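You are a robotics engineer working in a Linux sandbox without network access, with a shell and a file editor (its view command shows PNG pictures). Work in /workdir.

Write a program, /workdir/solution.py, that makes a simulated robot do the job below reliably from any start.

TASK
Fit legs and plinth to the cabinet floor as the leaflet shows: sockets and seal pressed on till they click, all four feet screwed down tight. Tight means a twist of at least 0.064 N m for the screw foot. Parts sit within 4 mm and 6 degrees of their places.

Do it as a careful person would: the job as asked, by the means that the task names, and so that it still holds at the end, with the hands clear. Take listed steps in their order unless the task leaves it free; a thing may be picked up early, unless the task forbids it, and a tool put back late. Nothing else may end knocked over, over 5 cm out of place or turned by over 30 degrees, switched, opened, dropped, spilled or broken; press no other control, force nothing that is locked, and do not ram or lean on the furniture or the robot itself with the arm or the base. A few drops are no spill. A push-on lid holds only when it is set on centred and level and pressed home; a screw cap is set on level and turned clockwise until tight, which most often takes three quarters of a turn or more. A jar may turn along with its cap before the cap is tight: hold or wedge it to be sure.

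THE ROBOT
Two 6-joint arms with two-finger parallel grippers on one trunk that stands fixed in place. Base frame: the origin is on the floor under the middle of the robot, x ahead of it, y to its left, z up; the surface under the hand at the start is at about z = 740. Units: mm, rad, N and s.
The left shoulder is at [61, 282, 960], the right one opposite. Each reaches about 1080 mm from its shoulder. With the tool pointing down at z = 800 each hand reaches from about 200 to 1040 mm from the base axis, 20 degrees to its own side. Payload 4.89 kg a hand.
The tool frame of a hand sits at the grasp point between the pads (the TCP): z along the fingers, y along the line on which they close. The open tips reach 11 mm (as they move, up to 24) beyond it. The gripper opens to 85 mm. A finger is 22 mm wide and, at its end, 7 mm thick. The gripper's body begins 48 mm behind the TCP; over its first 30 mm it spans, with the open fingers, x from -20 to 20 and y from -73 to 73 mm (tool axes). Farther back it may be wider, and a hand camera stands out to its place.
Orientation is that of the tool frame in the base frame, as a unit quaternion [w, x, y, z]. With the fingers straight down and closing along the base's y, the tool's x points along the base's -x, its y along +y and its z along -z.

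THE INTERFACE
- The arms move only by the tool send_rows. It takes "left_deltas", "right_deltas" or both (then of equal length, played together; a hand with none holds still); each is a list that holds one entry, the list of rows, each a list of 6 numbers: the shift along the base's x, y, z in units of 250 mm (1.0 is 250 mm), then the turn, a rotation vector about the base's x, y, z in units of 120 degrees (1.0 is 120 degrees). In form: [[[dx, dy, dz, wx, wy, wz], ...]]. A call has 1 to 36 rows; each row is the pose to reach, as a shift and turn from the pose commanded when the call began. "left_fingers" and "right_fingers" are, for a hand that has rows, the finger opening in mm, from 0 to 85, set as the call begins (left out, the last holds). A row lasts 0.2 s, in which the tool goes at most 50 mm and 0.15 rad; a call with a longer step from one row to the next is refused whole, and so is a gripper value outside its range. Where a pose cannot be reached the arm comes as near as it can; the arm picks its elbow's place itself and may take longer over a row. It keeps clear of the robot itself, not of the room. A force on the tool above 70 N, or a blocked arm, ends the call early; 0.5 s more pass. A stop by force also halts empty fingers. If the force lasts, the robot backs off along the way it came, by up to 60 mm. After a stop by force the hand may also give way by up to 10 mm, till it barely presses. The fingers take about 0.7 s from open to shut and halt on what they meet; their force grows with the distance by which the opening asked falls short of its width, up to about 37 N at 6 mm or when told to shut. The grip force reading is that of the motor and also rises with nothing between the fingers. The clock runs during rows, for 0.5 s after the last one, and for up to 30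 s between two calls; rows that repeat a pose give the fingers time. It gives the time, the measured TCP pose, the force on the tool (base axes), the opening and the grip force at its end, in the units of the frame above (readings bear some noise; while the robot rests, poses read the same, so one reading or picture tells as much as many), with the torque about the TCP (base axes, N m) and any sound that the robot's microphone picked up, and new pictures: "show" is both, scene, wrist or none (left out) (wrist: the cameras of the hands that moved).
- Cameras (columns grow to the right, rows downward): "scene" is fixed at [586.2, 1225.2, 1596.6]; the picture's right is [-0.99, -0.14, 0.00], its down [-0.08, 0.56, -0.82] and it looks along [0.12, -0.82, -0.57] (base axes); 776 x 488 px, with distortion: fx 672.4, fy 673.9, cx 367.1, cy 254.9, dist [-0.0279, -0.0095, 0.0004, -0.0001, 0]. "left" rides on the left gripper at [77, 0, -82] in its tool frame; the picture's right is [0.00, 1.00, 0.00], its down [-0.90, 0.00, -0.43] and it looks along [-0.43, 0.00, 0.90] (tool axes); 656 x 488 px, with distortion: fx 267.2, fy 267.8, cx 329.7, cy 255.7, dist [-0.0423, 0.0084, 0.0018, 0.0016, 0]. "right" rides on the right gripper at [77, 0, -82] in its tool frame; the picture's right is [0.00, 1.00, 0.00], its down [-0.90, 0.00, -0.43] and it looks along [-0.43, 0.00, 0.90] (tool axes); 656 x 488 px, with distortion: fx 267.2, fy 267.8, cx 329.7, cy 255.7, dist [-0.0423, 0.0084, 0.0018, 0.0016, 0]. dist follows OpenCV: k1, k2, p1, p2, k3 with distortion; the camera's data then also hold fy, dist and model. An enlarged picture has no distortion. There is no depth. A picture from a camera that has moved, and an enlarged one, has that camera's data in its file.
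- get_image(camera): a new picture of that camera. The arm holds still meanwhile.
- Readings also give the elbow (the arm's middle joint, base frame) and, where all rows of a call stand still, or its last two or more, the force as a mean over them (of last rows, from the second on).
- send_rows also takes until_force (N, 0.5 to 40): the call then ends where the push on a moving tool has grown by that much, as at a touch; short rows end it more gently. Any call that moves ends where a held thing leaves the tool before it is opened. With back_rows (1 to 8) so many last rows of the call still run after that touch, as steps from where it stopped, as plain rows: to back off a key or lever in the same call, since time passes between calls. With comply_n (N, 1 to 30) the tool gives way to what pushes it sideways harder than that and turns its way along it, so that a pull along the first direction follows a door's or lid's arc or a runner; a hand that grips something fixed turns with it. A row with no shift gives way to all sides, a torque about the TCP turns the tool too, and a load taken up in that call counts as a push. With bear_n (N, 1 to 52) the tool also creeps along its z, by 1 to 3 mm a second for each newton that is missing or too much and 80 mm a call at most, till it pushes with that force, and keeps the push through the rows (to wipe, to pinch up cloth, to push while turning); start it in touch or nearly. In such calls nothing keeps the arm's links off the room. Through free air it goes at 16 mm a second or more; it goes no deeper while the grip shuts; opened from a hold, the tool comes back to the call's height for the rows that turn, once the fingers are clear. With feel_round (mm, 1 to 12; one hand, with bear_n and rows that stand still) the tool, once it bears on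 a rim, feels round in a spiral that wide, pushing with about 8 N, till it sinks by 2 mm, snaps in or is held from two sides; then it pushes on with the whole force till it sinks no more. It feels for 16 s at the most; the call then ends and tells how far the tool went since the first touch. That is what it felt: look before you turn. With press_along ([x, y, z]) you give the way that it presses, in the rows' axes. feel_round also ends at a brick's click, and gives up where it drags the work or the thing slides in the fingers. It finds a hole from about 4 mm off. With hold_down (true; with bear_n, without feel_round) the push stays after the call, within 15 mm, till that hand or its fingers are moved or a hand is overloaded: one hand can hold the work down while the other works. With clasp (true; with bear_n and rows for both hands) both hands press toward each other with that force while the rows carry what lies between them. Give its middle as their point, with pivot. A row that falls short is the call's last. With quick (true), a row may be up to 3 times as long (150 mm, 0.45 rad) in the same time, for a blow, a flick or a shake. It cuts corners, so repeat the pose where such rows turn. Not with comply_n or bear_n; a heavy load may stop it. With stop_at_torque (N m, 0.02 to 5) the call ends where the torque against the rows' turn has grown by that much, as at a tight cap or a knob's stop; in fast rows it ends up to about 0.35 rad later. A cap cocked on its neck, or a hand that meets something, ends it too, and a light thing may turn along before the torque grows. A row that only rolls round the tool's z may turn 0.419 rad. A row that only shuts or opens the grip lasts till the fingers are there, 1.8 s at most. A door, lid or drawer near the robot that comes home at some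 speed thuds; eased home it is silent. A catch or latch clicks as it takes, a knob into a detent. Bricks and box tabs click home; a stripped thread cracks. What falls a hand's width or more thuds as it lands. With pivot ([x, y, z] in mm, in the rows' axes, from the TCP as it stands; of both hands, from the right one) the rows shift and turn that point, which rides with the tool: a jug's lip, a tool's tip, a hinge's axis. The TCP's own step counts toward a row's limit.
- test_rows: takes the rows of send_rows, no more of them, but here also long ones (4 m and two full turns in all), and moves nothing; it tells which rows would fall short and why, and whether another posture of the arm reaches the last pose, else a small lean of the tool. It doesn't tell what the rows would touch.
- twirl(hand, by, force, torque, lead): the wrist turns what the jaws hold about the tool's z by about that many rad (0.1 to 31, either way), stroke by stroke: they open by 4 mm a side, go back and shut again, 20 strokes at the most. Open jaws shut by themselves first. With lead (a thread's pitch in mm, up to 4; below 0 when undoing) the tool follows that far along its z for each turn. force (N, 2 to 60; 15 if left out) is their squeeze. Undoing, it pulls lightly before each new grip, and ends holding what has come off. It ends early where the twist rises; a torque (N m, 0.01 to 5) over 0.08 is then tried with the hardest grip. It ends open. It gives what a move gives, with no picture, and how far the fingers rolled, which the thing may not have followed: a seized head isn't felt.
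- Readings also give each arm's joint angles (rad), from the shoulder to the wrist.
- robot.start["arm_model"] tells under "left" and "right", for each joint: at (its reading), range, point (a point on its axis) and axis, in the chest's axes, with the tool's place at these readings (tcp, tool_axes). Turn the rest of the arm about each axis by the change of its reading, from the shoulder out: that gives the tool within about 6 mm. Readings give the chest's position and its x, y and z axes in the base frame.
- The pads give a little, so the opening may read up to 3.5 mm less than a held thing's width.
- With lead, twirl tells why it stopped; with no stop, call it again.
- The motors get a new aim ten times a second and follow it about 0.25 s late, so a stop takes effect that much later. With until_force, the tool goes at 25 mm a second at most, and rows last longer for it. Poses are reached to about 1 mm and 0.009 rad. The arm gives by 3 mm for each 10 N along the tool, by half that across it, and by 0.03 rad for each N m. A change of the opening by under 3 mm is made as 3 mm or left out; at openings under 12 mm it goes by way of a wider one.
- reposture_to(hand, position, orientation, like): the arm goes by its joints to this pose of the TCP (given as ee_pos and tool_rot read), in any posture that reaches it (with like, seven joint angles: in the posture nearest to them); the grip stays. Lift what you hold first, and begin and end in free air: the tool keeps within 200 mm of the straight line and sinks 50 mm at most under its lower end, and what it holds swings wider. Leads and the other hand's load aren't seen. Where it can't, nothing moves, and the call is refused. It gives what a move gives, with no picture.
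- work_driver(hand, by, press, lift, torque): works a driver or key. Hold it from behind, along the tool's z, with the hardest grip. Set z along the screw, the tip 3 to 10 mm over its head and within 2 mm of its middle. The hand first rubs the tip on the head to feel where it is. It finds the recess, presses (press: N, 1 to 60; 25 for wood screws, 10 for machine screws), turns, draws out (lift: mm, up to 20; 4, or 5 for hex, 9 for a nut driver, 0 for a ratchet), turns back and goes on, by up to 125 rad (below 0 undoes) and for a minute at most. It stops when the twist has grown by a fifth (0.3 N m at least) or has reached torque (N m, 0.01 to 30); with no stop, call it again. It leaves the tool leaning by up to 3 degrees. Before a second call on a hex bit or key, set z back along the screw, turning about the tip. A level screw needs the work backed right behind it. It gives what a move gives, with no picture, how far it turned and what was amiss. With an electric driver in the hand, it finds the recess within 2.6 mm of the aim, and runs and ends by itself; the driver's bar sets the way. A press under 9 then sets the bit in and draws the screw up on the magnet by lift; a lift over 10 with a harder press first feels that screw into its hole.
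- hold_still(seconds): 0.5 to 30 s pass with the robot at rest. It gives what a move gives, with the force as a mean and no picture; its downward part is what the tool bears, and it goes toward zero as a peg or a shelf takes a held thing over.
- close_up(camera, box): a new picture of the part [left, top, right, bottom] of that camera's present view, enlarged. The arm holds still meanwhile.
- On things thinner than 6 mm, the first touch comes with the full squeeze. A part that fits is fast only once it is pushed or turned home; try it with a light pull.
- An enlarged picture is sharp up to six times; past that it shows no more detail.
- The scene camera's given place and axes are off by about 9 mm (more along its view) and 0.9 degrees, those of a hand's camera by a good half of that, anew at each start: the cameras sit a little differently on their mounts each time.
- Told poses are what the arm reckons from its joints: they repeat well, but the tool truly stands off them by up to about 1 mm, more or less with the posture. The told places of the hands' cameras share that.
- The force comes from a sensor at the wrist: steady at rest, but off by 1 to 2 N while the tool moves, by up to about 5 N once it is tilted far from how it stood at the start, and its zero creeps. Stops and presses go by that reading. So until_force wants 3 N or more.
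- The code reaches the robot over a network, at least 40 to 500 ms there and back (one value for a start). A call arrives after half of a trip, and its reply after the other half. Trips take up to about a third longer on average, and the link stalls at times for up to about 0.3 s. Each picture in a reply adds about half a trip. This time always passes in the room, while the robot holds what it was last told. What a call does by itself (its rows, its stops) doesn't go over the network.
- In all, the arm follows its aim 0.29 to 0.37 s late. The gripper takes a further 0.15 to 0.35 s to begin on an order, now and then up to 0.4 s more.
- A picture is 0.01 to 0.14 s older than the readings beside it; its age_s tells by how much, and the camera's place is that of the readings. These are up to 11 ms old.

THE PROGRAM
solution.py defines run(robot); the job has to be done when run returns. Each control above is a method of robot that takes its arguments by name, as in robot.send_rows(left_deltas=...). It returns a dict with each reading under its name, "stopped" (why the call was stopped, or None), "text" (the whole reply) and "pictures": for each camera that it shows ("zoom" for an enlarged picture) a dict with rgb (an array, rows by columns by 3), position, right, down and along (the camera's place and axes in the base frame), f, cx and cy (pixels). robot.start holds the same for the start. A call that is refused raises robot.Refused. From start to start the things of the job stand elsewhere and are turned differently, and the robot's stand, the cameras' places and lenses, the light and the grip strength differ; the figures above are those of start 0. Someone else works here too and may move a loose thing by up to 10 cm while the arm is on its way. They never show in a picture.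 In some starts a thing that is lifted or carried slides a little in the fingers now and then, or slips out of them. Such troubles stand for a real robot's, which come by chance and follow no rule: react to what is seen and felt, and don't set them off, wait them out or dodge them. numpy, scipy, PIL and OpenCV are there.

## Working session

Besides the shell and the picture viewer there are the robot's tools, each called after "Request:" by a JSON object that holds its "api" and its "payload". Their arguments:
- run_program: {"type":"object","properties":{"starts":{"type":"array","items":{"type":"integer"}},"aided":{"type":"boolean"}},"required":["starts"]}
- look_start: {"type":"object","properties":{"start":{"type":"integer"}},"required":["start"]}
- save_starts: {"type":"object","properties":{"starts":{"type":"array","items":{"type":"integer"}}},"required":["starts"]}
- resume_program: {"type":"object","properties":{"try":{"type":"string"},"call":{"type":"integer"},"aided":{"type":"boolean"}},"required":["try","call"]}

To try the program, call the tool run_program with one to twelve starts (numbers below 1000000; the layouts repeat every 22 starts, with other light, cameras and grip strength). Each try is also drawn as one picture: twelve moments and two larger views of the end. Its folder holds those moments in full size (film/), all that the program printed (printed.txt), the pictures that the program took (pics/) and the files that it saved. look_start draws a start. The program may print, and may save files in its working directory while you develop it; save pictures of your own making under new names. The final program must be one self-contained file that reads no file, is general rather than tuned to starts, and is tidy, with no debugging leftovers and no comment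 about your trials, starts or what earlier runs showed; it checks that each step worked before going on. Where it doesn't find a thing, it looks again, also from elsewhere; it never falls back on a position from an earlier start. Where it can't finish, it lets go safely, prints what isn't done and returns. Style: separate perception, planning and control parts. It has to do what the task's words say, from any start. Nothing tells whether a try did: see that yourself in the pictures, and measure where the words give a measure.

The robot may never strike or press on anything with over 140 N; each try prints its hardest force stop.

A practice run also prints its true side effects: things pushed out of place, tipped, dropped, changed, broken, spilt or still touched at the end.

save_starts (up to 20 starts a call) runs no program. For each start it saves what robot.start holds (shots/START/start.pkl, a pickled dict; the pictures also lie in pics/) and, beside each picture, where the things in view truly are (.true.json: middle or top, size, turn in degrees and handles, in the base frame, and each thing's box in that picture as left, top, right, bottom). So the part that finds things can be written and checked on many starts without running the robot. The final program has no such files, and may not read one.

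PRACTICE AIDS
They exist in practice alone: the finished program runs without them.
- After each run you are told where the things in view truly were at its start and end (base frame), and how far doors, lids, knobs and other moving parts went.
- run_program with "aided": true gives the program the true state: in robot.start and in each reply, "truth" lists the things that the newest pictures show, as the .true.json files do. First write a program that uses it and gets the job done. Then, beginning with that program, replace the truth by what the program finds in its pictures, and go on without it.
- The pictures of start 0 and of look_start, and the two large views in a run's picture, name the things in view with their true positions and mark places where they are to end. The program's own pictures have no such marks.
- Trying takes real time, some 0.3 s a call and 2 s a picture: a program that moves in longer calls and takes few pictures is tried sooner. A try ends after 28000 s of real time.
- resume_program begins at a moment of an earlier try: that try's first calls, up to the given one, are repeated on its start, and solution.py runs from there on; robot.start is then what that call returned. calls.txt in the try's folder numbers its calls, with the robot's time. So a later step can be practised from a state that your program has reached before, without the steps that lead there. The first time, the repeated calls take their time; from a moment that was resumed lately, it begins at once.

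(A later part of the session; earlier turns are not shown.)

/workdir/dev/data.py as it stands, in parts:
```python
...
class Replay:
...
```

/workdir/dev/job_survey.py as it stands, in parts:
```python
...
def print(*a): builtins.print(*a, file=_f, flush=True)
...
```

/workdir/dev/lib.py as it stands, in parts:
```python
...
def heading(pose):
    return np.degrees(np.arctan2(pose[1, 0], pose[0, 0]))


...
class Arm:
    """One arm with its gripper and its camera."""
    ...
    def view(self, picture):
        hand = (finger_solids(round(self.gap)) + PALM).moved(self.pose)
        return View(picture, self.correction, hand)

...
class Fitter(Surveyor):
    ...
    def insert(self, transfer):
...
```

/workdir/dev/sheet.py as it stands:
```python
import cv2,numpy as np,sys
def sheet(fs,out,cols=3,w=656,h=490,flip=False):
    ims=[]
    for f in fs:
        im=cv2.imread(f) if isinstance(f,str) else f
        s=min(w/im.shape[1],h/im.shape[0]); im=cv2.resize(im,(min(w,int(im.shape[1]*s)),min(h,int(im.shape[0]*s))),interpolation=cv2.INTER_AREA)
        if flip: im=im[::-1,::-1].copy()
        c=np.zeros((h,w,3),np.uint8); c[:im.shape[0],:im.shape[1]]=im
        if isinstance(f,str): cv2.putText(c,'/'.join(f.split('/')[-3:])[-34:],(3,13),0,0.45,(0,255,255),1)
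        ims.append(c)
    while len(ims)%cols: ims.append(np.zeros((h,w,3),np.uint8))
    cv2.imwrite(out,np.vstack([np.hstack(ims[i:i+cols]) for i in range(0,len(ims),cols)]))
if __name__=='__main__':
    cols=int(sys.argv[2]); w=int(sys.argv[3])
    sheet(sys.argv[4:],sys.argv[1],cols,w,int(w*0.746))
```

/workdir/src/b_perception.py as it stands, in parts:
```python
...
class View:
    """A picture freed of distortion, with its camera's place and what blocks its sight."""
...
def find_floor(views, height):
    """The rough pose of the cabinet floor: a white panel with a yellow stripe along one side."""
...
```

Request:
{"api": "run_program", "payload": {"starts": [44,45,46,47,48,49,50,51,52,53,54,55], "aided": true}}

```text
start 44: the program ran to its end; ended at 2235 s after 962 calls; force stops 0; side effects: none; picture: runs/016_start44/film.png
truly, at the start (base frame, mm): leg tube middle [856.0, 477.0, 756.0], turned -177.0 degrees; leg tube middle [974.0, 470.0, 756.0], turned 163.0 degrees; leg tube middle [807.0, 232.0, 802.0], turned -71.0 degrees; leg tube middle [929.0, 188.0, 802.0], turned -38.0 degrees; plinth clip middle [778.0, 178.0, 764.0], turned -90.0 degrees; plinth clip middle [948.0, -314.0, 764.0], turned 45.0 degrees; plinth board middle [795.0, -434.0, 813.0], turned 180.0 degrees; leg socket middle [670.0, 370.0, 774.0], turned -90.0 degrees; screw foot middle [690.0, -238.0, 769.0], turned -90.0 degrees; leg socket middle [648.0, 267.0, 774.0], turned -167.0 degrees; screw foot middle [690.0, -324.0, 769.0], turned -90.0 degrees; leg socket middle [773.0, 308.0, 774.0], turned 131.0 degrees; screw foot middle [785.0, -238.0, 769.0], turned -90.0 degrees; leg socket middle [678.0, 181.0, 772.0], turned 71.0 degrees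; screw foot middle [765.0, -324.0, 769.0], turned 165.0 degrees; plinth seal middle [795.0, -385.0, 766.0], turned 0.0 degrees
truly, at the end (base frame, mm): leg tube middle [708.0, -129.0, 828.0], turned 88.0 degrees; leg tube middle [709.0, 71.0, 828.0], turned 88.0 degrees; leg tube middle [838.0, -129.0, 828.0], turned -91.0 degrees; leg tube middle [839.0, 71.0, 828.0], turned -92.0 degrees; plinth clip middle [851.0, -129.0, 812.0], turned -91.0 degrees; plinth clip middle [851.0, 70.0, 812.0], turned -92.0 degrees; plinth board middle [890.0, -30.0, 827.0], turned -90.0 degrees; leg socket middle [709.0, 71.0, 780.0], turned -90.0 degrees; screw foot middle [838.0, -129.0, 873.0], turned -91.0 degrees; leg socket middle [708.0, -129.0, 780.0], turned 90.0 degrees; screw foot middle [708.0, -129.0, 873.0], turned -32.0 degrees; leg socket middle [839.0, 71.0, 780.0], turned 90.0 degrees; screw foot middle [839.0, 71.0, 873.0], turned -61.0 degrees; leg socket middle [838.0, -129.0, 780.0], turned 90.0 degrees; screw foot middle [709.0, 71.0, 873.0], turned -136.0 degrees; plinth seal middle [904.0, -30.0, 881.0], turned 90.0 degrees
plinth clip 2: the plinth clip has slid too far in the fingers
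plinth seal 1: no way is found to bring a plinth seal to its place
plinth seal 1: no plinth seal is to be found
plinth seal 1: no plinth seal is to be found
plinth seal 1: no plinth seal is to be found
plinth seal 1: no plinth seal is to be found
plinth seal 1: no plinth seal is to be found
plinth seal 1: no plinth seal is to be found
plinth seal 1: no plinth seal is to be found
plinth seal 1: no plinth seal is to be found
plinth seal 1: no plinth seal is to be found
plinth seal 1: no plinth seal is to be found
plinth seal 1: no plinth seal is to be found
plinth seal 1: no plinth seal is to be found
Stopped: a plinth seal could not be fitted
Not done: plinth seal 1
[dev] real 4171 s (robot 4042, cpu 68), sim 2235 s, calls 962, pictures 301

start 45: the program ran to its end; ended at 1668 s after 609 calls; force stops 0; side effects: none; picture: runs/016_start45/film.png
truly, at the start (base frame, mm): leg tube middle [641.0, 287.0, 802.0], turned -66.0 degrees; leg tube middle [921.0, 465.0, 805.0], turned -90.0 degrees; leg tube middle [758.0, 329.0, 802.0], turned -91.0 degrees; leg tube middle [972.0, 577.0, 756.0], turned 173.0 degrees; plinth clip middle [778.0, 278.0, 764.0], turned -90.0 degrees; plinth clip middle [965.0, -184.0, 763.0], turned 102.0 degrees; plinth board middle [795.0, -334.0, 813.0], turned 180.0 degrees; leg socket middle [670.0, 470.0, 774.0], turned -90.0 degrees; screw foot middle [690.0, -138.0, 769.0], turned -90.0 degrees; leg socket middle [670.0, 370.0, 774.0], turned -90.0 degrees; screw foot middle [631.0, -215.0, 769.0], turned 161.0 degrees; leg socket middle [778.0, 417.0, 774.0], turned 167.0 degrees; screw foot middle [869.0, -190.0, 769.0], turned -9.0 degrees; leg socket middle [949.0, 312.0, 772.0], turned -109.0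 degrees; screw foot middle [792.0, -165.0, 769.0], turned -92.0 degrees; plinth seal middle [795.0, -285.0, 766.0], turned 0.0 degrees
truly, at the end (base frame, mm): leg tube middle [839.0, -31.0, 828.0], turned -91.0 degrees; leg tube middle [841.0, 170.0, 828.0], turned -92.0 degrees; leg tube middle [709.0, -29.0, 828.0], turned -92.0 degrees; leg tube middle [711.0, 171.0, 828.0], turned 88.0 degrees; plinth clip middle [853.0, -31.0, 812.0], turned -89.0 degrees; plinth clip middle [853.0, 170.0, 812.0], turned -91.0 degrees; plinth board middle [892.0, 68.0, 827.0], turned -90.0 degrees; leg socket middle [839.0, -31.0, 780.0], turned -90.0 degrees; screw foot middle [839.0, -31.0, 873.0], turned -91.0 degrees; leg socket middle [841.0, 169.0, 780.0], turned -90.0 degrees; screw foot middle [841.0, 170.0, 873.0], turned -170.0 degrees; leg socket middle [711.0, 171.0, 780.0], turned 90.0 degrees; screw foot middle [711.0, 171.0, 873.0], turned 20.0 degrees; leg socket middle [709.0, -29.0, 780.0], turned -90.0 degrees; screw foot middle [709.0, -29.0, 873.0], turned -94.0 degrees; plinth seal middle [906.0, 68.0, 881.0], turned -90.0 degrees
All parts are fitted.
[dev] real 3747 s (robot 3584, cpu 75), sim 1668 s, calls 609, pictures 128

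start 46: the program did not end by itself; ended at 73 s after 50 calls; force stops 0; side effects: none; picture: runs/016_start46/film.png
truly, at the start (base frame, mm): leg tube middle [858.0, 354.0, 802.0], turned 35.0 degrees; leg tube middle [1030.0, 538.0, 756.0], turned 95.0 degrees; leg tube middle [916.0, 366.0, 802.0], turned -151.0 degrees; leg tube middle [1024.0, 411.0, 756.0], turned 83.0 degrees; plinth clip middle [682.0, 392.0, 764.0], turned -82.0 degrees; plinth clip middle [977.0, -74.0, 758.0], turned -163.0 degrees; plinth board middle [795.0, -234.0, 813.0], turned 180.0 degrees; leg socket middle [646.0, 588.0, 774.0], turned 158.0 degrees; screw foot middle [654.0, -36.0, 769.0], turned 113.0 degrees; leg socket middle [670.0, 470.0, 774.0], turned -90.0 degrees; screw foot middle [655.0, -122.0, 769.0], turned -34.0 degrees; leg socket middle [758.0, 556.0, 774.0], turned 95.0 degrees; screw foot middle [785.0, -38.0, 769.0], turned -90.0 degrees; leg socket middle [780.0, 462.0, 774.0], turned 152.0 degrees; screw foot middle [853.0, -122.0, 769.0], turned -72.0 degrees; plinth seal middle [795.0, -185.0, 766.0], turned 0.0 degrees
truly, at the end (base frame, mm): leg tube middle [858.0, 354.0, 802.0], turned 35.0 degrees; leg tube middle [1030.0, 538.0, 756.0], turned 95.0 degrees; leg tube middle [916.0, 366.0, 802.0], turned -151.0 degrees; leg tube middle [1024.0, 411.0, 756.0], turned 83.0 degrees; plinth clip middle [682.0, 392.0, 764.0], turned -82.0 degrees; plinth clip middle [977.0, -74.0, 758.0], turned -163.0 degrees; plinth board middle [795.0, -234.0, 813.0], turned 180.0 degrees; leg socket middle [646.0, 588.0, 774.0], turned 158.0 degrees; screw foot middle [654.0, -36.0, 769.0], turned 113.0 degrees; leg socket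 middle [670.0, 470.0, 774.0], turned -90.0 degrees; screw foot middle [655.0, -122.0, 769.0], turned -34.0 degrees; leg socket middle [758.0, 556.0, 774.0], turned 95.0 degrees; screw foot middle [785.0, -38.0, 769.0], turned -90.0 degrees; leg socket middle [780.0, 462.0, 774.0], turned 152.0 degrees; screw foot middle [853.0, -122.0, 769.0], turned -72.0 degrees; plinth seal middle [795.0, -185.0, 766.0], turned 0.0 degrees

start 47: the program ran to its end; ended at 1766 s after 655 calls; force stops 0; side effects: none; picture: runs/016_start47/film.png
truly, at the start (base frame, mm): leg tube middle [657.0, 268.0, 802.0], turned 102.0 degrees; leg tube middle [1019.0, 319.0, 756.0], turned 93.0 degrees; leg tube middle [948.0, 261.0, 802.0], turned 59.0 degrees; leg tube middle [884.0, 309.0, 802.0], turned 149.0 degrees; plinth clip middle [778.0, 278.0, 764.0], turned -90.0 degrees; plinth clip middle [968.0, -226.0, 762.0], turned 97.0 degrees; plinth board middle [795.0, -334.0, 813.0], turned 180.0 degrees; leg socket middle [670.0, 470.0, 774.0], turned -90.0 degrees; screw foot middle [987.0, -45.0, 763.0], turned -87.0 degrees; leg socket middle [654.0, 325.0, 772.0], turned 13.0 degrees; screw foot middle [690.0, -224.0, 769.0], turned -90.0 degrees; leg socket middle [738.0, 535.0, 760.0], turned 171.0 degrees; screw foot middle [785.0, -138.0, 769.0], turned -90.0 degrees; leg socket middle [770.0, 400.0, 774.0], turned -161.0 degrees; screw foot middle [873.0, -155.0, 769.0], turned 100.0 degrees; plinth seal middle [795.0, -285.0, 766.0], turned 0.0 degrees
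truly, at the end (base frame, mm): leg tube middle [838.0, -30.0, 828.0], turned 88.0 degrees; leg tube middle [709.0, 171.0, 828.0], turned 88.0 degrees; leg tube middle [708.0, -30.0, 828.0], turned -2.0 degrees; leg tube middle [838.0, 170.0, 828.0], turned 180.0 degrees; plinth clip middle [851.0, -29.0, 812.0], turned -88.0 degrees; plinth clip middle [851.0, 170.0, 812.0], turned -92.0 degrees; plinth board middle [890.0, 70.0, 828.0], turned -90.0 degrees; leg socket middle [708.0, -30.0, 780.0], turned -90.0 degrees; screw foot middle [709.0, 171.0, 873.0], turned -96.0 degrees; leg socket middle [709.0, 171.0, 780.0], turned -90.0 degrees; screw foot middle [838.0, 170.0, 873.0], turned -60.0 degrees; leg socket middle [839.0, 170.0, 780.0], turned 90.0 degrees; screw foot middle [838.0, -30.0, 873.0], turned -92.0 degrees; leg socket middle [838.0, -30.0, 780.0], turned 90.0 degrees; screw foot middle [708.0, -30.0, 873.0], turned 99.0 degrees; plinth seal middle [904.0, 70.0, 881.0], turned -90.0 degrees
plinth clip 1: the plinth clip is not where it was thought to be
All parts are fitted.
[dev] real 3738 s (robot 3575, cpu 77), sim 1765 s, calls 655, pictures 141

start 48: the program ran to its end; ended at 3338 s after 1606 calls; force stops 0; side effects: none; picture: runs/016_start48/film.png
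truly, at the start (base frame, mm): leg tube middle [812.0, 354.0, 802.0], turned -2.0 degrees; leg tube middle [1018.0, 301.0, 756.0], turned 88.0 degrees; leg tube middle [745.0, 326.0, 802.0], turned -154.0 degrees; leg tube middle [927.0, 207.0, 802.0], turned -163.0 degrees; plinth clip middle [845.0, 164.0, 764.0], turned 108.0 degrees; plinth clip middle [883.0, -227.0, 764.0], turned 65.0 degrees; plinth board middle [795.0, -434.0, 813.0], turned -180.0 degrees; leg socket middle [724.0, 173.0, 772.0], turned 74.0 degrees; screw foot middle [690.0, -238.0, 769.0], turned -90.0 degrees; leg socket middle [627.0, 268.0, 766.0], turned 124.0 degrees; screw foot middle [690.0, -324.0, 769.0], turned -90.0 degrees; leg socket middle [728.0, 431.0, 766.0], turned -136.0 degrees; screw foot middle [785.0, -238.0, 769.0], turned -90.0 degrees; leg socket middle [606.0, 416.0, 760.0], turned -101.0 degrees; screw foot middle [785.0, -324.0, 769.0], turned -90.0 degrees; plinth seal middle [795.0, -385.0, 766.0], turned 0.0 degrees
truly, at the end (base frame, mm): leg tube middle [755.0, -61.0, 828.0], turned 5.0 degrees; leg tube middle [738.0, 138.0, 828.0], turned 95.0 degrees; leg tube middle [879.0, -45.0, 833.0], turned -175.0 degrees; leg tube middle [867.0, 150.0, 828.0], turned -175.0 degrees; plinth clip middle [880.0, 151.0, 812.0], turned -85.0 degrees; plinth clip middle [885.0, -33.0, 817.0], turned -18.0 degrees; plinth board middle [779.0, -23.0, 827.0], turned -89.0 degrees; leg socket middle [884.0, -48.0, 786.0], turned 95.0 degrees; screw foot middle [867.0, 150.0, 873.0], turned -86.0 degrees; leg socket middle [867.0, 150.0, 780.0], turned 95.0 degrees; screw foot middle [755.0, -61.0, 873.0], turned -24.0 degrees; leg socket middle [737.0, 138.0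, 780.0], turned -85.0 degrees; screw foot middle [876.0, -42.0, 878.0], turned -85.0 degrees; leg socket middle [756.0, -61.0, 780.0], turned -85.0 degrees; screw foot middle [738.0, 138.0, 873.0], turned -24.0 degrees; plinth seal middle [867.0, -308.0, 766.0], turned 6.0 degrees
screw foot 1: the screw foot is not where it was thought to be
plinth board 1: the right hand has lost what it held
plinth board 1: the right arm was stopped on its way
While setting down: the right arm was stopped on its way
plinth board 1: the hand did not get hold of the plinth board
plinth board 1: the hand did not get hold of the plinth board
plinth board 1: the hand did not get hold of the plinth board
plinth board 1: the hand did not get hold of the plinth board
plinth board 1: the hand did not get hold of the plinth board
plinth board 1: the hand did not get hold of the plinth board
plinth board 1: the hand did not get hold of the plinth board
plinth board 1: the hand did not get hold of the plinth board
plinth board 1: the hand did not get hold of the plinth board
plinth board 1: the hand did not get hold of the plinth board
plinth board 1: the hand did not get hold of the plinth board
plinth board 1: the hand did not get hold of the plinth board
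Stopped: a plinth board could not be fitted
Not done: plinth board 1, plinth seal 1
[dev] real 5946 s (robot 5599, cpu 265), sim 3337 s, calls 1606, pictures 613

start 49: the program ran to its end; ended at 1625 s after 630 calls; force stops 0; side effects: none; picture: runs/016_start49/film.png
truly, at the start (base frame, mm): leg tube middle [826.0, 473.0, 756.0], turned -175.0 degrees; leg tube middle [1020.0, 369.0, 756.0], turned 103.0 degrees; leg tube middle [906.0, 470.0, 756.0], turned 1.0 degrees; leg tube middle [1036.0, 308.0, 756.0], turned -96.0 degrees; plinth clip middle [828.0, 164.0, 764.0], turned -74.0 degrees; plinth clip middle [880.0, -313.0, 764.0], turned -14.0 degrees; plinth board middle [795.0, -434.0, 813.0], turned 180.0 degrees; leg socket middle [714.0, 183.0, 772.0], turned -167.0 degrees; screw foot middle [690.0, -238.0, 769.0], turned -90.0 degrees; leg socket middle [670.0, 270.0, 774.0], turned -90.0 degrees; screw foot middle [639.0, -318.0, 769.0], turned -76.0 degrees; leg socket middle [959.0, 174.0, 772.0], turned 87.0 degrees; screw foot middle [785.0, -238.0, 769.0], turned -90.0 degrees; leg socket middle [768.0, 280.0, 774.0], turned -169.0 degrees; screw foot middle [785.0, -324.0, 769.0], turned -90.0 degrees; plinth seal middle [795.0, -385.0, 766.0], turned 0.0 degrees
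truly, at the end (base frame, mm): leg tube middle [839.0, -130.0, 828.0], turned 88.0 degrees; leg tube middle [709.0, -130.0, 828.0], turned 178.0 degrees; leg tube middle [840.0, 69.0, 828.0], turned 178.0 degrees; leg tube middle [710.0, 71.0, 828.0], turned -2.0 degrees; plinth clip middle [852.0, 69.0, 812.0], turned -91.0 degrees; plinth clip middle [851.0, -130.0, 812.0], turned -89.0 degrees; plinth board middle [890.0, -30.0, 827.0], turned -90.0 degrees; leg socket middle [839.0, -130.0, 780.0], turned 90.0 degrees; screw foot middle [839.0, -130.0, 873.0], turned -92.0 degrees; leg socket middle [840.0, 69.0, 780.0], turned -90.0 degrees; screw foot middle [840.0, 69.0, 873.0], turned -48.0 degrees; leg socket middle [710.0, 71.0, 780.0], turned 90.0 degrees; screw foot middle [709.0, -130.0, 873.0], turned -92.0 degrees; leg socket middle [709.0, -130.0, 780.0], turned 90.0 degrees; screw foot middle [710.0, 71.0, 873.0], turned -32.0 degrees; plinth seal middle [904.0, -30.0, 881.0], turned 90.0 degrees
leg tube 4: the leg tube is not where it was thought to be
All parts are fitted.
[dev] real 3496 s (robot 3356, cpu 64), sim 1625 s, calls 630, pictures 139

start 50: the program did not end by itself; ended at 72 s after 50 calls; force stops 0; side effects: none; picture: runs/016_start50/film.png
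truly, at the start (base frame, mm): leg tube middle [849.0, 454.0, 802.0], turned -8.0 degrees; leg tube middle [876.0, 366.0, 802.0], turned -167.0 degrees; leg tube middle [802.0, 608.0, 802.0], turned -74.0 degrees; leg tube middle [844.0, 504.0, 802.0], turned 101.0 degrees; plinth clip middle [797.0, 388.0, 764.0], turned 114.0 degrees; plinth clip middle [949.0, -80.0, 764.0], turned 101.0 degrees; plinth board middle [845.0, -234.0, 813.0], turned 180.0 degrees; leg socket middle [721.0, 637.0, 760.0], turned -9.0 degrees; screw foot middle [740.0, -38.0, 769.0], turned -90.0 degrees; leg socket middle [658.0, 533.0, 765.0], turned -146.0 degrees; screw foot middle [740.0, -124.0, 769.0], turned -90.0 degrees; leg socket middle [974.0, 376.0, 772.0], turned -45.0 degrees; screw foot middle [835.0, -38.0, 769.0], turned -90.0 degrees; leg socket middle [704.0, 367.0, 772.0], turned 11.0 degrees; screw foot middle [835.0, -124.0, 769.0], turned -90.0 degrees; plinth seal middle [845.0, -185.0, 766.0], turned 0.0 degrees
truly, at the end (base frame, mm): leg tube middle [849.0, 454.0, 802.0], turned -8.0 degrees; leg tube middle [876.0, 366.0, 802.0], turned -167.0 degrees; leg tube middle [802.0, 608.0, 802.0], turned -74.0 degrees; leg tube middle [844.0, 504.0, 802.0], turned 101.0 degrees; plinth clip middle [797.0, 388.0, 764.0], turned 114.0 degrees; plinth clip middle [949.0, -80.0, 764.0], turned 101.0 degrees; plinth board middle [845.0, -234.0, 813.0], turned 180.0 degrees; leg socket middle [721.0, 637.0, 760.0], turned -9.0 degrees; screw foot middle [740.0, -38.0, 769.0], turned -90.0 degrees; leg socket middle [658.0, 533.0, 765.0], turned -146.0 degrees; screw foot middle [740.0, -124.0, 769.0], turned -90.0 degrees; leg socket middle [974.0, 376.0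, 772.0], turned -45.0 degrees; screw foot middle [835.0, -38.0, 769.0], turned -90.0 degrees; leg socket middle [704.0, 367.0, 772.0], turned 11.0 degrees; screw foot middle [835.0, -124.0, 769.0], turned -90.0 degrees; plinth seal middle [845.0, -185.0, 766.0], turned 0.0 degrees

start 51: the program ran to its end; ended at 1521 s after 612 calls; force stops 0; side effects: none; picture: runs/016_start51/film.png
truly, at the start (base frame, mm): leg tube middle [791.0, 404.0, 802.0], turned 3.0 degrees; leg tube middle [839.0, 581.0, 756.0], turned -8.0 degrees; leg tube middle [731.0, 417.0, 802.0], turned -22.0 degrees; leg tube middle [1029.0, 437.0, 756.0], turned 89.0 degrees; plinth clip middle [806.0, 294.0, 764.0], turned -28.0 degrees; plinth clip middle [975.0, -138.0, 759.0], turned 180.0 degrees; plinth board middle [795.0, -334.0, 813.0], turned 180.0 degrees; leg socket middle [670.0, 470.0, 774.0], turned -90.0 degrees; screw foot middle [690.0, -138.0, 769.0], turned -90.0 degrees; leg socket middle [648.0, 287.0, 772.0], turned 164.0 degrees; screw foot middle [658.0, -226.0, 769.0], turned -91.0 degrees; leg socket middle [743.0, 509.0, 772.0], turned -154.0 degrees; screw foot middle [843.0, -137.0, 769.0], turned 140.0 degrees; leg socket middle [920.0, 311.0, 772.0], turned 102.0 degrees; screw foot middle [785.0, -224.0, 769.0], turned -90.0 degrees; plinth seal middle [795.0, -285.0, 766.0], turned 0.0 degrees
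truly, at the end (base frame, mm): leg tube middle [839.0, -30.0, 828.0], turned 0.0 degrees; leg tube middle [709.0, -29.0, 828.0], turned -91.0 degrees; leg tube middle [839.0, 171.0, 828.0], turned -1.0 degrees; leg tube middle [709.0, 171.0, 828.0], turned -2.0 degrees; plinth clip middle [852.0, -30.0, 812.0], turned -89.0 degrees; plinth clip middle [852.0, 170.0, 812.0], turned -91.0 degrees; plinth board middle [892.0, 71.0, 827.0], turned -90.0 degrees; leg socket middle [839.0, 171.0, 780.0], turned -90.0 degrees; screw foot middle [839.0, -30.0, 873.0], turned -90.0 degrees; leg socket middle [838.0, -30.0, 780.0], turned 90.0 degrees; screw foot middle [839.0, 171.0, 873.0], turned -63.0 degrees; leg socket middle [709.0, 171.0, 780.0], turned 90.0 degrees; screw foot middle [709.0, -29.0, 873.0], turned 139.0 degrees; leg socket middle [708.0, -29.0, 780.0], turned 90.0 degrees; screw foot middle [709.0, 171.0, 873.0], turned -91.0 degrees; plinth seal middle [906.0, 71.0, 881.0], turned -90.0 degrees
All parts are fitted.
[dev] real 3425 s (robot 3292, cpu 70), sim 1521 s, calls 612, pictures 130

start 52: the program ran to its end; ended at 50 s after 32 calls; force stops 0; side effects: none; picture: runs/016_start52/film.png
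truly, at the start (base frame, mm): leg tube middle [929.0, 334.0, 802.0], turned 75.0 degrees; leg tube middle [1014.0, 411.0, 756.0], turned -87.0 degrees; leg tube middle [1017.0, 221.0, 756.0], turned 90.0 degrees; leg tube middle [846.0, 575.0, 756.0], turned -177.0 degrees; plinth clip middle [836.0, 303.0, 764.0], turned 135.0 degrees; plinth clip middle [977.0, -129.0, 758.0], turned -179.0 degrees; plinth board middle [825.0, -374.0, 809.0], turned -15.0 degrees; leg socket middle [670.0, 470.0, 774.0], turned -90.0 degrees; screw foot middle [690.0, -138.0, 769.0], turned -90.0 degrees; leg socket middle [674.0, 311.0, 772.0], turned -163.0 degrees; screw foot middle [690.0, -224.0, 769.0], turned -90.0 degrees; leg socket middle [752.0, 521.0, 766.0], turned -102.0 degrees; screw foot middle [879.0, -220.0, 769.0], turned -24.0 degrees; leg socket middle [755.0, 370.0, 774.0], turned -90.0 degrees; screw foot middle [785.0, -224.0, 769.0], turned -90.0 degrees; plinth seal middle [795.0, -285.0, 766.0], turned 0.0 degrees
truly, at the end (base frame, mm): leg tube middle [929.0, 334.0, 802.0], turned 75.0 degrees; leg tube middle [1014.0, 411.0, 756.0], turned -87.0 degrees; leg tube middle [1017.0, 221.0, 756.0], turned 90.0 degrees; leg tube middle [846.0, 575.0, 756.0], turned -177.0 degrees; plinth clip middle [836.0, 303.0, 764.0], turned 135.0 degrees; plinth clip middle [977.0, -129.0, 758.0], turned -179.0 degrees; plinth board middle [825.0, -374.0, 809.0], turned -15.0 degrees; leg socket middle [670.0, 470.0, 774.0], turned -90.0 degrees; screw foot middle [690.0, -138.0, 769.0], turned -90.0 degrees; leg socket middle [674.0, 311.0, 772.0], turned -163.0 degrees; screw foot middle [690.0, -224.0, 769.0], turned -90.0 degrees; leg socket middle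 [752.0, 521.0, 766.0], turned -102.0 degrees; screw foot middle [879.0, -220.0, 769.0], turned -24.0 degrees; leg socket middle [755.0, 370.0, 774.0], turned -90.0 degrees; screw foot middle [785.0, -224.0, 769.0], turned -90.0 degrees; plinth seal middle [795.0, -285.0, 766.0], turned 0.0 degrees
Stopped: the holes of the cabinet floor cannot be made out
Not done: leg socket 1, leg socket 2, leg socket 3, leg socket 4, leg tube 1, leg tube 2, leg tube 3, leg tube 4, plinth clip 1, plinth clip 2, screw foot 1, screw foot 2, screw foot 3, screw foot 4, plinth board 1, plinth seal 1
[dev] real 65 s (robot 64, cpu 2), sim 50 s, calls 32, pictures 18

start 53: the program ran to its end; ended at 2224 s after 998 calls; force stops 0; side effects: none; picture: runs/016_start53/film.png
truly, at the start (base frame, mm): leg tube middle [828.0, 481.0, 756.0], turned -179.0 degrees; leg tube middle [987.0, 226.0, 802.0], turned -57.0 degrees; leg tube middle [998.0, 485.0, 756.0], turned -3.0 degrees; leg tube middle [939.0, 157.0, 802.0], turned 41.0 degrees; plinth clip middle [750.0, 172.0, 764.0], turned 122.0 degrees; plinth clip middle [985.0, -321.0, 764.0], turned 171.0 degrees; plinth board middle [845.0, -434.0, 813.0], turned 180.0 degrees; leg socket middle [664.0, 407.0, 760.0], turned 65.0 degrees; screw foot middle [740.0, -238.0, 769.0], turned -90.0 degrees; leg socket middle [720.0, 270.0, 774.0], turned -90.0 degrees; screw foot middle [740.0, -324.0, 769.0], turned -90.0 degrees; leg socket middle [764.0, 372.0, 772.0], turned 90.0 degrees; screw foot middle [836.0, -253.0, 769.0], turned 99.0 degrees; leg socket middle [815.0, 261.0, 774.0], turned -31.0 degrees; screw foot middle [835.0, -324.0, 769.0], turned -90.0 degrees; plinth seal middle [845.0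, -385.0, 766.0], turned 0.0 degrees
truly, at the end (base frame, mm): leg tube middle [758.0, -130.0, 828.0], turned 90.0 degrees; leg tube middle [889.0, 70.0, 828.0], turned -90.0 degrees; leg tube middle [759.0, 71.0, 828.0], turned -2.0 degrees; plinth clip middle [900.0, 65.0, 812.0], turned -112.0 degrees; plinth clip middle [889.0, -182.0, 782.0], turned 111.0 degrees; plinth board middle [843.0, -117.0, 798.0], turned -82.0 degrees; leg socket middle [759.0, 71.0, 780.0], turned 90.0 degrees; screw foot middle [838.0, -202.0, 781.0], turned -58.0 degrees; leg socket middle [917.0, -154.0, 796.0], turned -57.0 degrees; screw foot middle [889.0, 70.0, 873.0], turned -30.0 degrees; leg socket middle [758.0, -130.0, 780.0], turned 90.0 degrees; screw foot middle [759.0, 71.0, 873.0], turned 128.0 degrees; leg socket middle [889.0, 70.0, 780.0], turned -90.0 degrees; screw foot middle [758.0, -130.0, 873.0], turned -30.0 degrees; plinth seal middle [788.0, -124.0, 801.0], turned 98.0 degrees
plinth seal 1: the right arm was stopped on its way
plinth seal 1: no plinth seal is to be found
plinth seal 1: no plinth seal is to be found
plinth seal 1: no plinth seal is to be found
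plinth seal 1: no plinth seal is to be found
plinth seal 1: no plinth seal is to be found
plinth seal 1: no plinth seal is to be found
plinth seal 1: no plinth seal is to be found
plinth seal 1: no plinth seal is to be found
plinth seal 1: no plinth seal is to be found
plinth seal 1: no plinth seal is to be found
plinth seal 1: no plinth seal is to be found
plinth seal 1: no plinth seal is to be found
Stopped: a plinth seal could not be fitted
Not done: plinth seal 1
[dev] real 4258 s (robot 4117, cpu 84), sim 2224 s, calls 998, pictures 311

start 54: the program ran to its end; ended at 958 s after 484 calls; force stops 0; side effects: wl socket0 on the floor; wl leg0 on the floor; wl foot0 on the floor; wl socket1 on the floor; wl foot1 on the floor; wl socket2 on the floor; picture: runs/016_start54/film.png
truly, at the start (base frame, mm): leg tube middle [805.0, 455.0, 802.0], turned 118.0 degrees; leg tube middle [1008.0, 537.0, 802.0], turned -76.0 degrees; leg tube middle [908.0, 390.0, 802.0], turned -165.0 degrees; leg tube middle [978.0, 309.0, 802.0], turned -130.0 degrees; plinth clip middle [994.0, 374.0, 764.0], turned 91.0 degrees; plinth clip middle [943.0, -175.0, 764.0], turned -176.0 degrees; plinth board middle [845.0, -284.0, 813.0], turned 180.0 degrees; leg socket middle [720.0, 520.0, 774.0], turned -90.0 degrees; screw foot middle [740.0, -88.0, 769.0], turned -90.0 degrees; leg socket middle [726.0, 394.0, 774.0], turned 119.0 degrees; screw foot middle [690.0, -162.0, 769.0], turned 11.0 degrees; leg socket middle [805.0, 520.0, 774.0], turned -90.0 degrees; screw foot middle [835.0, -88.0, 769.0], turned -90.0 degrees; leg socket middle [837.0, 311.0, 772.0], turned 6.0 degrees; screw foot middle [835.0, -174.0, 769.0], turned -90.0 degrees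; plinth seal middle [845.0, -235.0, 766.0], turned 0.0 degrees
truly, at the end (base frame, mm): 
leg socket 1: the leg socket has slid too far in the fingers
While setting down: the left arm was stopped on its way
leg socket 1: no leg socket is to be found
leg socket 1: no leg socket is to be found
leg socket 1: no leg socket is to be found
leg socket 1: no leg socket is to be found
leg socket 1: no leg socket is to be found
leg socket 1: no leg socket is to be found
leg socket 1: no leg socket is to be found
leg socket 1: no leg socket is to be found
leg socket 1: no leg socket is to be found
leg socket 1: no leg socket is to be found
leg socket 1: no leg socket is to be found
leg socket 1: no leg socket is to be found
Stopped: a leg socket could not be fitted
Not done: leg socket 1, leg socket 2, leg socket 3, leg socket 4, leg tube 1, leg tube 2, leg tube 3, leg tube 4, plinth clip 1, plinth clip 2, screw foot 1, screw foot 2, screw foot 3, screw foot 4, plinth board 1, plinth seal 1
[dev] real 1960 s (robot 1814, cpu 74), sim 958 s, calls 484, pictures 215

start 55: the program ran to its end; ended at 7 s after 2 calls; force stops 0; side effects: none; picture: runs/016_start55/film.png
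truly, at the start (base frame, mm): leg tube middle [865.0, 483.0, 756.0], turned -17.0 degrees; leg tube middle [916.0, 471.0, 756.0], turned -2.0 degrees; leg tube middle [880.0, 204.0, 802.0], turned -23.0 degrees; leg tube middle [948.0, 210.0, 802.0], turned 34.0 degrees; plinth clip middle [685.0, 173.0, 764.0], turned -148.0 degrees; plinth clip middle [867.0, -229.0, 764.0], turned 73.0 degrees; plinth board middle [795.0, -434.0, 813.0], turned -180.0 degrees; leg socket middle [670.0, 370.0, 774.0], turned -90.0 degrees; screw foot middle [657.0, -231.0, 769.0], turned -9.0 degrees; leg socket middle [670.0, 270.0, 774.0], turned -90.0 degrees; screw foot middle [690.0, -324.0, 769.0], turned -90.0 degrees; leg socket middle [755.0, 370.0, 774.0], turned -90.0 degrees; screw foot middle [742.0, -248.0, 769.0], turned -16.0 degrees; leg socket middle [811.0, 198.0, 772.0], turned -108.0 degrees; screw foot middle [769.0, -325.0, 769.0], turned -6.0 degrees; plinth seal middle [795.0, -385.0, 766.0], turned 0.0 degrees
truly, at the end (base frame, mm): leg tube middle [865.0, 483.0, 756.0], turned -17.0 degrees; leg tube middle [916.0, 471.0, 756.0], turned -2.0 degrees; leg tube middle [880.0, 204.0, 802.0], turned -23.0 degrees; leg tube middle [948.0, 210.0, 802.0], turned 34.0 degrees; plinth clip middle [685.0, 173.0, 764.0], turned -148.0 degrees; plinth clip middle [867.0, -229.0, 764.0], turned 73.0 degrees; plinth board middle [795.0, -434.0, 813.0], turned -180.0 degrees; leg socket middle [670.0, 370.0, 774.0], turned -90.0 degrees; screw foot middle [657.0, -231.0, 769.0], turned -9.0 degrees; leg socket middle [670.0, 270.0, 774.0], turned -90.0 degrees; screw foot middle [690.0, -324.0, 769.0], turned -90.0 degrees; leg socket middle [755.0, 370.0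, 774.0], turned -90.0 degrees; screw foot middle [742.0, -248.0, 769.0], turned -16.0 degrees; leg socket middle [811.0, 198.0, 772.0], turned -108.0 degrees; screw foot middle [769.0, -325.0, 769.0], turned -6.0 degrees; plinth seal middle [795.0, -385.0, 766.0], turned 0.0 degrees
Stopped: the holes of the cabinet floor cannot be made out
Not done: leg socket 1, leg socket 2, leg socket 3, leg socket 4, leg tube 1, leg tube 2, leg tube 3, leg tube 4, plinth clip 1, plinth clip 2, screw foot 1, screw foot 2, screw foot 3, screw foot 4, plinth board 1, plinth seal 1
[dev] real 6 s (robot 6, cpu 1), sim 7 s, calls 2, pictures 3
```

```bash
cd /workdir/runs; for s in 46 50 52 55; do echo == $s; cat 016_start$s/dev.txt | cut -c1-200 | tail -8; cat 016_start$s/printed.txt | cut -c1-300| tail -5; ls 016_start$s; tail -3 016_start$s/calls.txt | cut -c1-200; done; free -m
```

```text
== 46
calibrated right 5 [0.64 1.47 1.6 ] [794.74 169.31 770.06]
calibrated left 5 [ 3.67 -2.43 -9.74] [794.45 169.32 768.55]
calls.txt
dev.txt
film
film.png
pics
printed.txt
solution.py
48 70.3 s get_image
49 73.2 s send_rows
50 73.4 s get_image
== 50
calibrated right 5 [3.21 3.44 4.78] [845.83 169.59 770.12]
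calibrated left 5 [-0.84  0.58  8.68] [845.37 168.53 768.83]
  found plinth board [ 845.6 -234.6  813.8] lean 0 q 0.61
  found plinth seal [ 845.3 -185.5  766.2] lean 2 q 0.76
calls.txt
dev.txt
film
film.png
pics
printed.txt
solution.py
48 68.9 s get_image
49 71.8 s send_rows
50 71.9 s get_image
== 52
Stopped: the holes of the cabinet floor cannot be made out
Not done: leg socket 1, leg socket 2, leg socket 3, leg socket 4, leg tube 1, leg tube 2, leg tube 3, leg tube 4, plinth clip 1, plinth clip 2, screw foot 1, screw foot 2, screw foot 3, screw foot 4, plinth board 1, plinth seal 1
[dev] real 65 s (robot 64, cpu 2), sim 50 s, calls 32, pictures 18
calls.txt
dev.txt
film
film.png
log.pkl
pics
printed.txt
solution.py
30 45.0 s send_rows
31 45.1 s get_image
32 50.3 s send_rows
== 55
Stopped: the holes of the cabinet floor cannot be made out
Not done: leg socket 1, leg socket 2, leg socket 3, leg socket 4, leg tube 1, leg tube 2, leg tube 3, leg tube 4, plinth clip 1, plinth clip 2, screw foot 1, screw foot 2, screw foot 3, screw foot 4, plinth board 1, plinth seal 1
[dev] real 6 s (robot 6, cpu 1), sim 7 s, calls 2, pictures 3
calls.txt
dev.txt
film
film.png
log.pkl
pics
printed.txt
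solution.py
1 3.9 s send_rows
2 7.0 s send_rows
               total        used        free      shared  buff/cache   available
Mem:            3984         315        3593          13         302        3668
Swap:              0           0           0
```

```bash
cd /workdir/runs; cat 016_start54/dev.txt | cut -c1-200 | head -60
```

```text
calibrated right 5 [ -3.1    4.52 -11.2 ] [845.58 120.31 769.56]
calibrated left 5 [-1.74 -0.97  1.62] [845.1  120.45 768.75]
  found plinth board [ 845.7 -283.6  812.6] lean 0 q 0.65
  found plinth seal [ 845.1 -234.6  765.7] lean 2 q 0.73
  found plinth clip [ 943.6 -174.4  763. ] lean 0 q 0.68
  found plinth clip [993.7 374.4 763.4] lean 0 q 0.64
  found leg socket [837.2 311.4 771.1] lean 1 q 0.61
  found leg socket [719.8 519.7 773. ] lean 1 q 0.63
  found leg tube [977.9 309.6 801.1] lean 0 q 0.63
  found leg socket [725.9 394.  773.2] lean 1 q 0.60
  found leg socket [804.9 520.  772.5] lean 1 q 0.60
  found leg tube [1007.4  537.6  800.9] lean 0 q 0.66
  found leg tube [805.1 455.3 801.4] lean 0 q 0.64
  found screw foot [ 835.6 -173.3  767.9] lean 0 q 0.68
  found screw foot [740.7 -87.5 768. ] lean 0 q 0.68
  found screw foot [835.4 -87.2 768.1] lean 0 q 0.68
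  found screw foot [ 690.7 -161.6  768. ] lean 0 q 0.64
  found leg tube [907.8 390.4 801.2] lean 0 q 0.67
leg socket 0 [88 s]: left from [726. 394. 773.] tilt 10 cost 0.8 
  inspect q 0.78/229 d[-0.1  0.6 -0.2] r[1.4 0.1 0.1]
  at grasp [-0.2  1.   0.4]
  lifted 43.6 [-0.2 -0.8 -0.7]
  in hand q 0.90/196 d[-0.2  1.1  0.4] r[0.1 0.1 0.4]
  host q 0.78/22 d[-0.7  0.1 -0.1] r[ 0.   0.  -0.1]
    ! ["stopped in row 6 (left hand): the force on the tool changed by as much as was asked; the commanded pose now lies on the row's line"]
  touch h 7.4 [0.3 0.6] [ 0.2 -0.4  0.1]
    ! ['heard: snap']
  press h -10.2 [ 1.5 -0.7] [-5.7  1.7 31.6]
  unloaded h -10.2 [ 0.8 -0.4] [ 3.5 -1.6  2.2]
  inspect q 0.47/155 d[ 1.1 -0.6  3. ] r[-1.3  3.6 -0.7]
leg socket 0 [180 s]: left from [892.  20. 772.] tilt 10 cost 0.8 
  inspect q 0.45/145 d[-0.5 -0.3  0.2] r[-0.5  0.1 -0. ]
  at grasp [0.2 0.1 0.3]
  lifted 43.6 [-0.9  0.5 -8.3]
  slid? q 0.77/195 d[ 1.3  0.3 -5. ] r[ 0.6 -5.7 -1. ]
  in hand q 0.82/195 d[ 1.6  0.4 -5.6] r[ 0.4 -5.9 -0.9]
  host q 0.05/23 d[ 0.2 -0.1  0. ] r[-0. -0.  0.]
  in hand q 0.81/196 d[ 0.5 -0.1  0.2] r[ 1.   1.8 -3.6]
  host q 0.04/24 d[-0.   0.4 -0. ] r[0. 0. 0.]
  in hand q 0.80/196 d[-0.6 -0.2  0.4] r[ 0.4 -5.8  2.2]
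  host q 0.06/23 d[-0.2  0.  -0. ] r[ 0.  0. -0.]
TROUBLE the leg socket has slid too far in the fingers 212.9
    ! ['heard: thud, thud, thud, thud']
    ! ['heard: thud, thud, thud, thud']
    ! ["stopped in row 3 (left hand): the force on the tool changed by as much as was asked; the commanded pose now lies on the row's line"]
    ! ['heard: pop']
    ! ['heard: thud, thud, thud, thud', "stopped in row 6 (left hand): the force on the tool changed by as much as was asked; the commanded pose now lies on the row's line"]
  search [723. 342. 819.] ['leg socket']
    ! ['heard: thud, thud, thud']
   watch leg socket [837. 311. 771.] 0.04/684
   watch leg socket [720. 520. 773.] 0.06/637
   watch leg tube [978. 310. 801.] 0.02/175
   watch leg socket [805. 520. 773.] 0.06/673
   watch leg tube [805. 455. 801.] 0.03/714
   watch leg tube [908. 390. 801.] 0.05/524
  survey ['leg socket', 'leg socket', 'leg socket', 'leg socket', 'leg tube', 'leg tube', 'leg tube']
   watch plinth board [ 846. -284.  813.] 0.02/1918
   watch plinth seal [ 845. -235.  766.] 0.01/1159
   watch plinth clip [ 944. -174.  763.] 0.02/568
   watch plinth clip [994. 374. 763.] 0.03/594
```

```bash
cd /workdir; python3 dev/sheet.py /tmp/a.jpg 3 600 runs/016_start55/pics/000_{left,right,scene}.png runs/016_start52/pics/000_{left,right,scene}.png; cat > /tmp/t6.py <<'E'
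import sys; sys.path.insert(0,'/workdir/dev')
from data import *
for s in (52,55):
    R=Replay(f'runs/016_start{s}'); arms=[Arm(R,k) for k in('left','right')]; p=R.start['pictures']
    f=find_floor([a.view(p[a.side]) for a in arms]+[View(p['scene'])],770.); print(s,f[:3,3],heading(f),[a.pose[:3,3] for a in arms])
E
python3 /tmp/t6.py
```

```text
52 [855.   5. 770.] 0.0 [array([ 706.3,  307. , 1011.8]), array([ 628.3, -253. , 1055.2])]
55 [1235. -230.  770.] -145.0 [array([672.1, 241.2, 999.1]), array([ 561.8, -290.7, 1066.2])]
```

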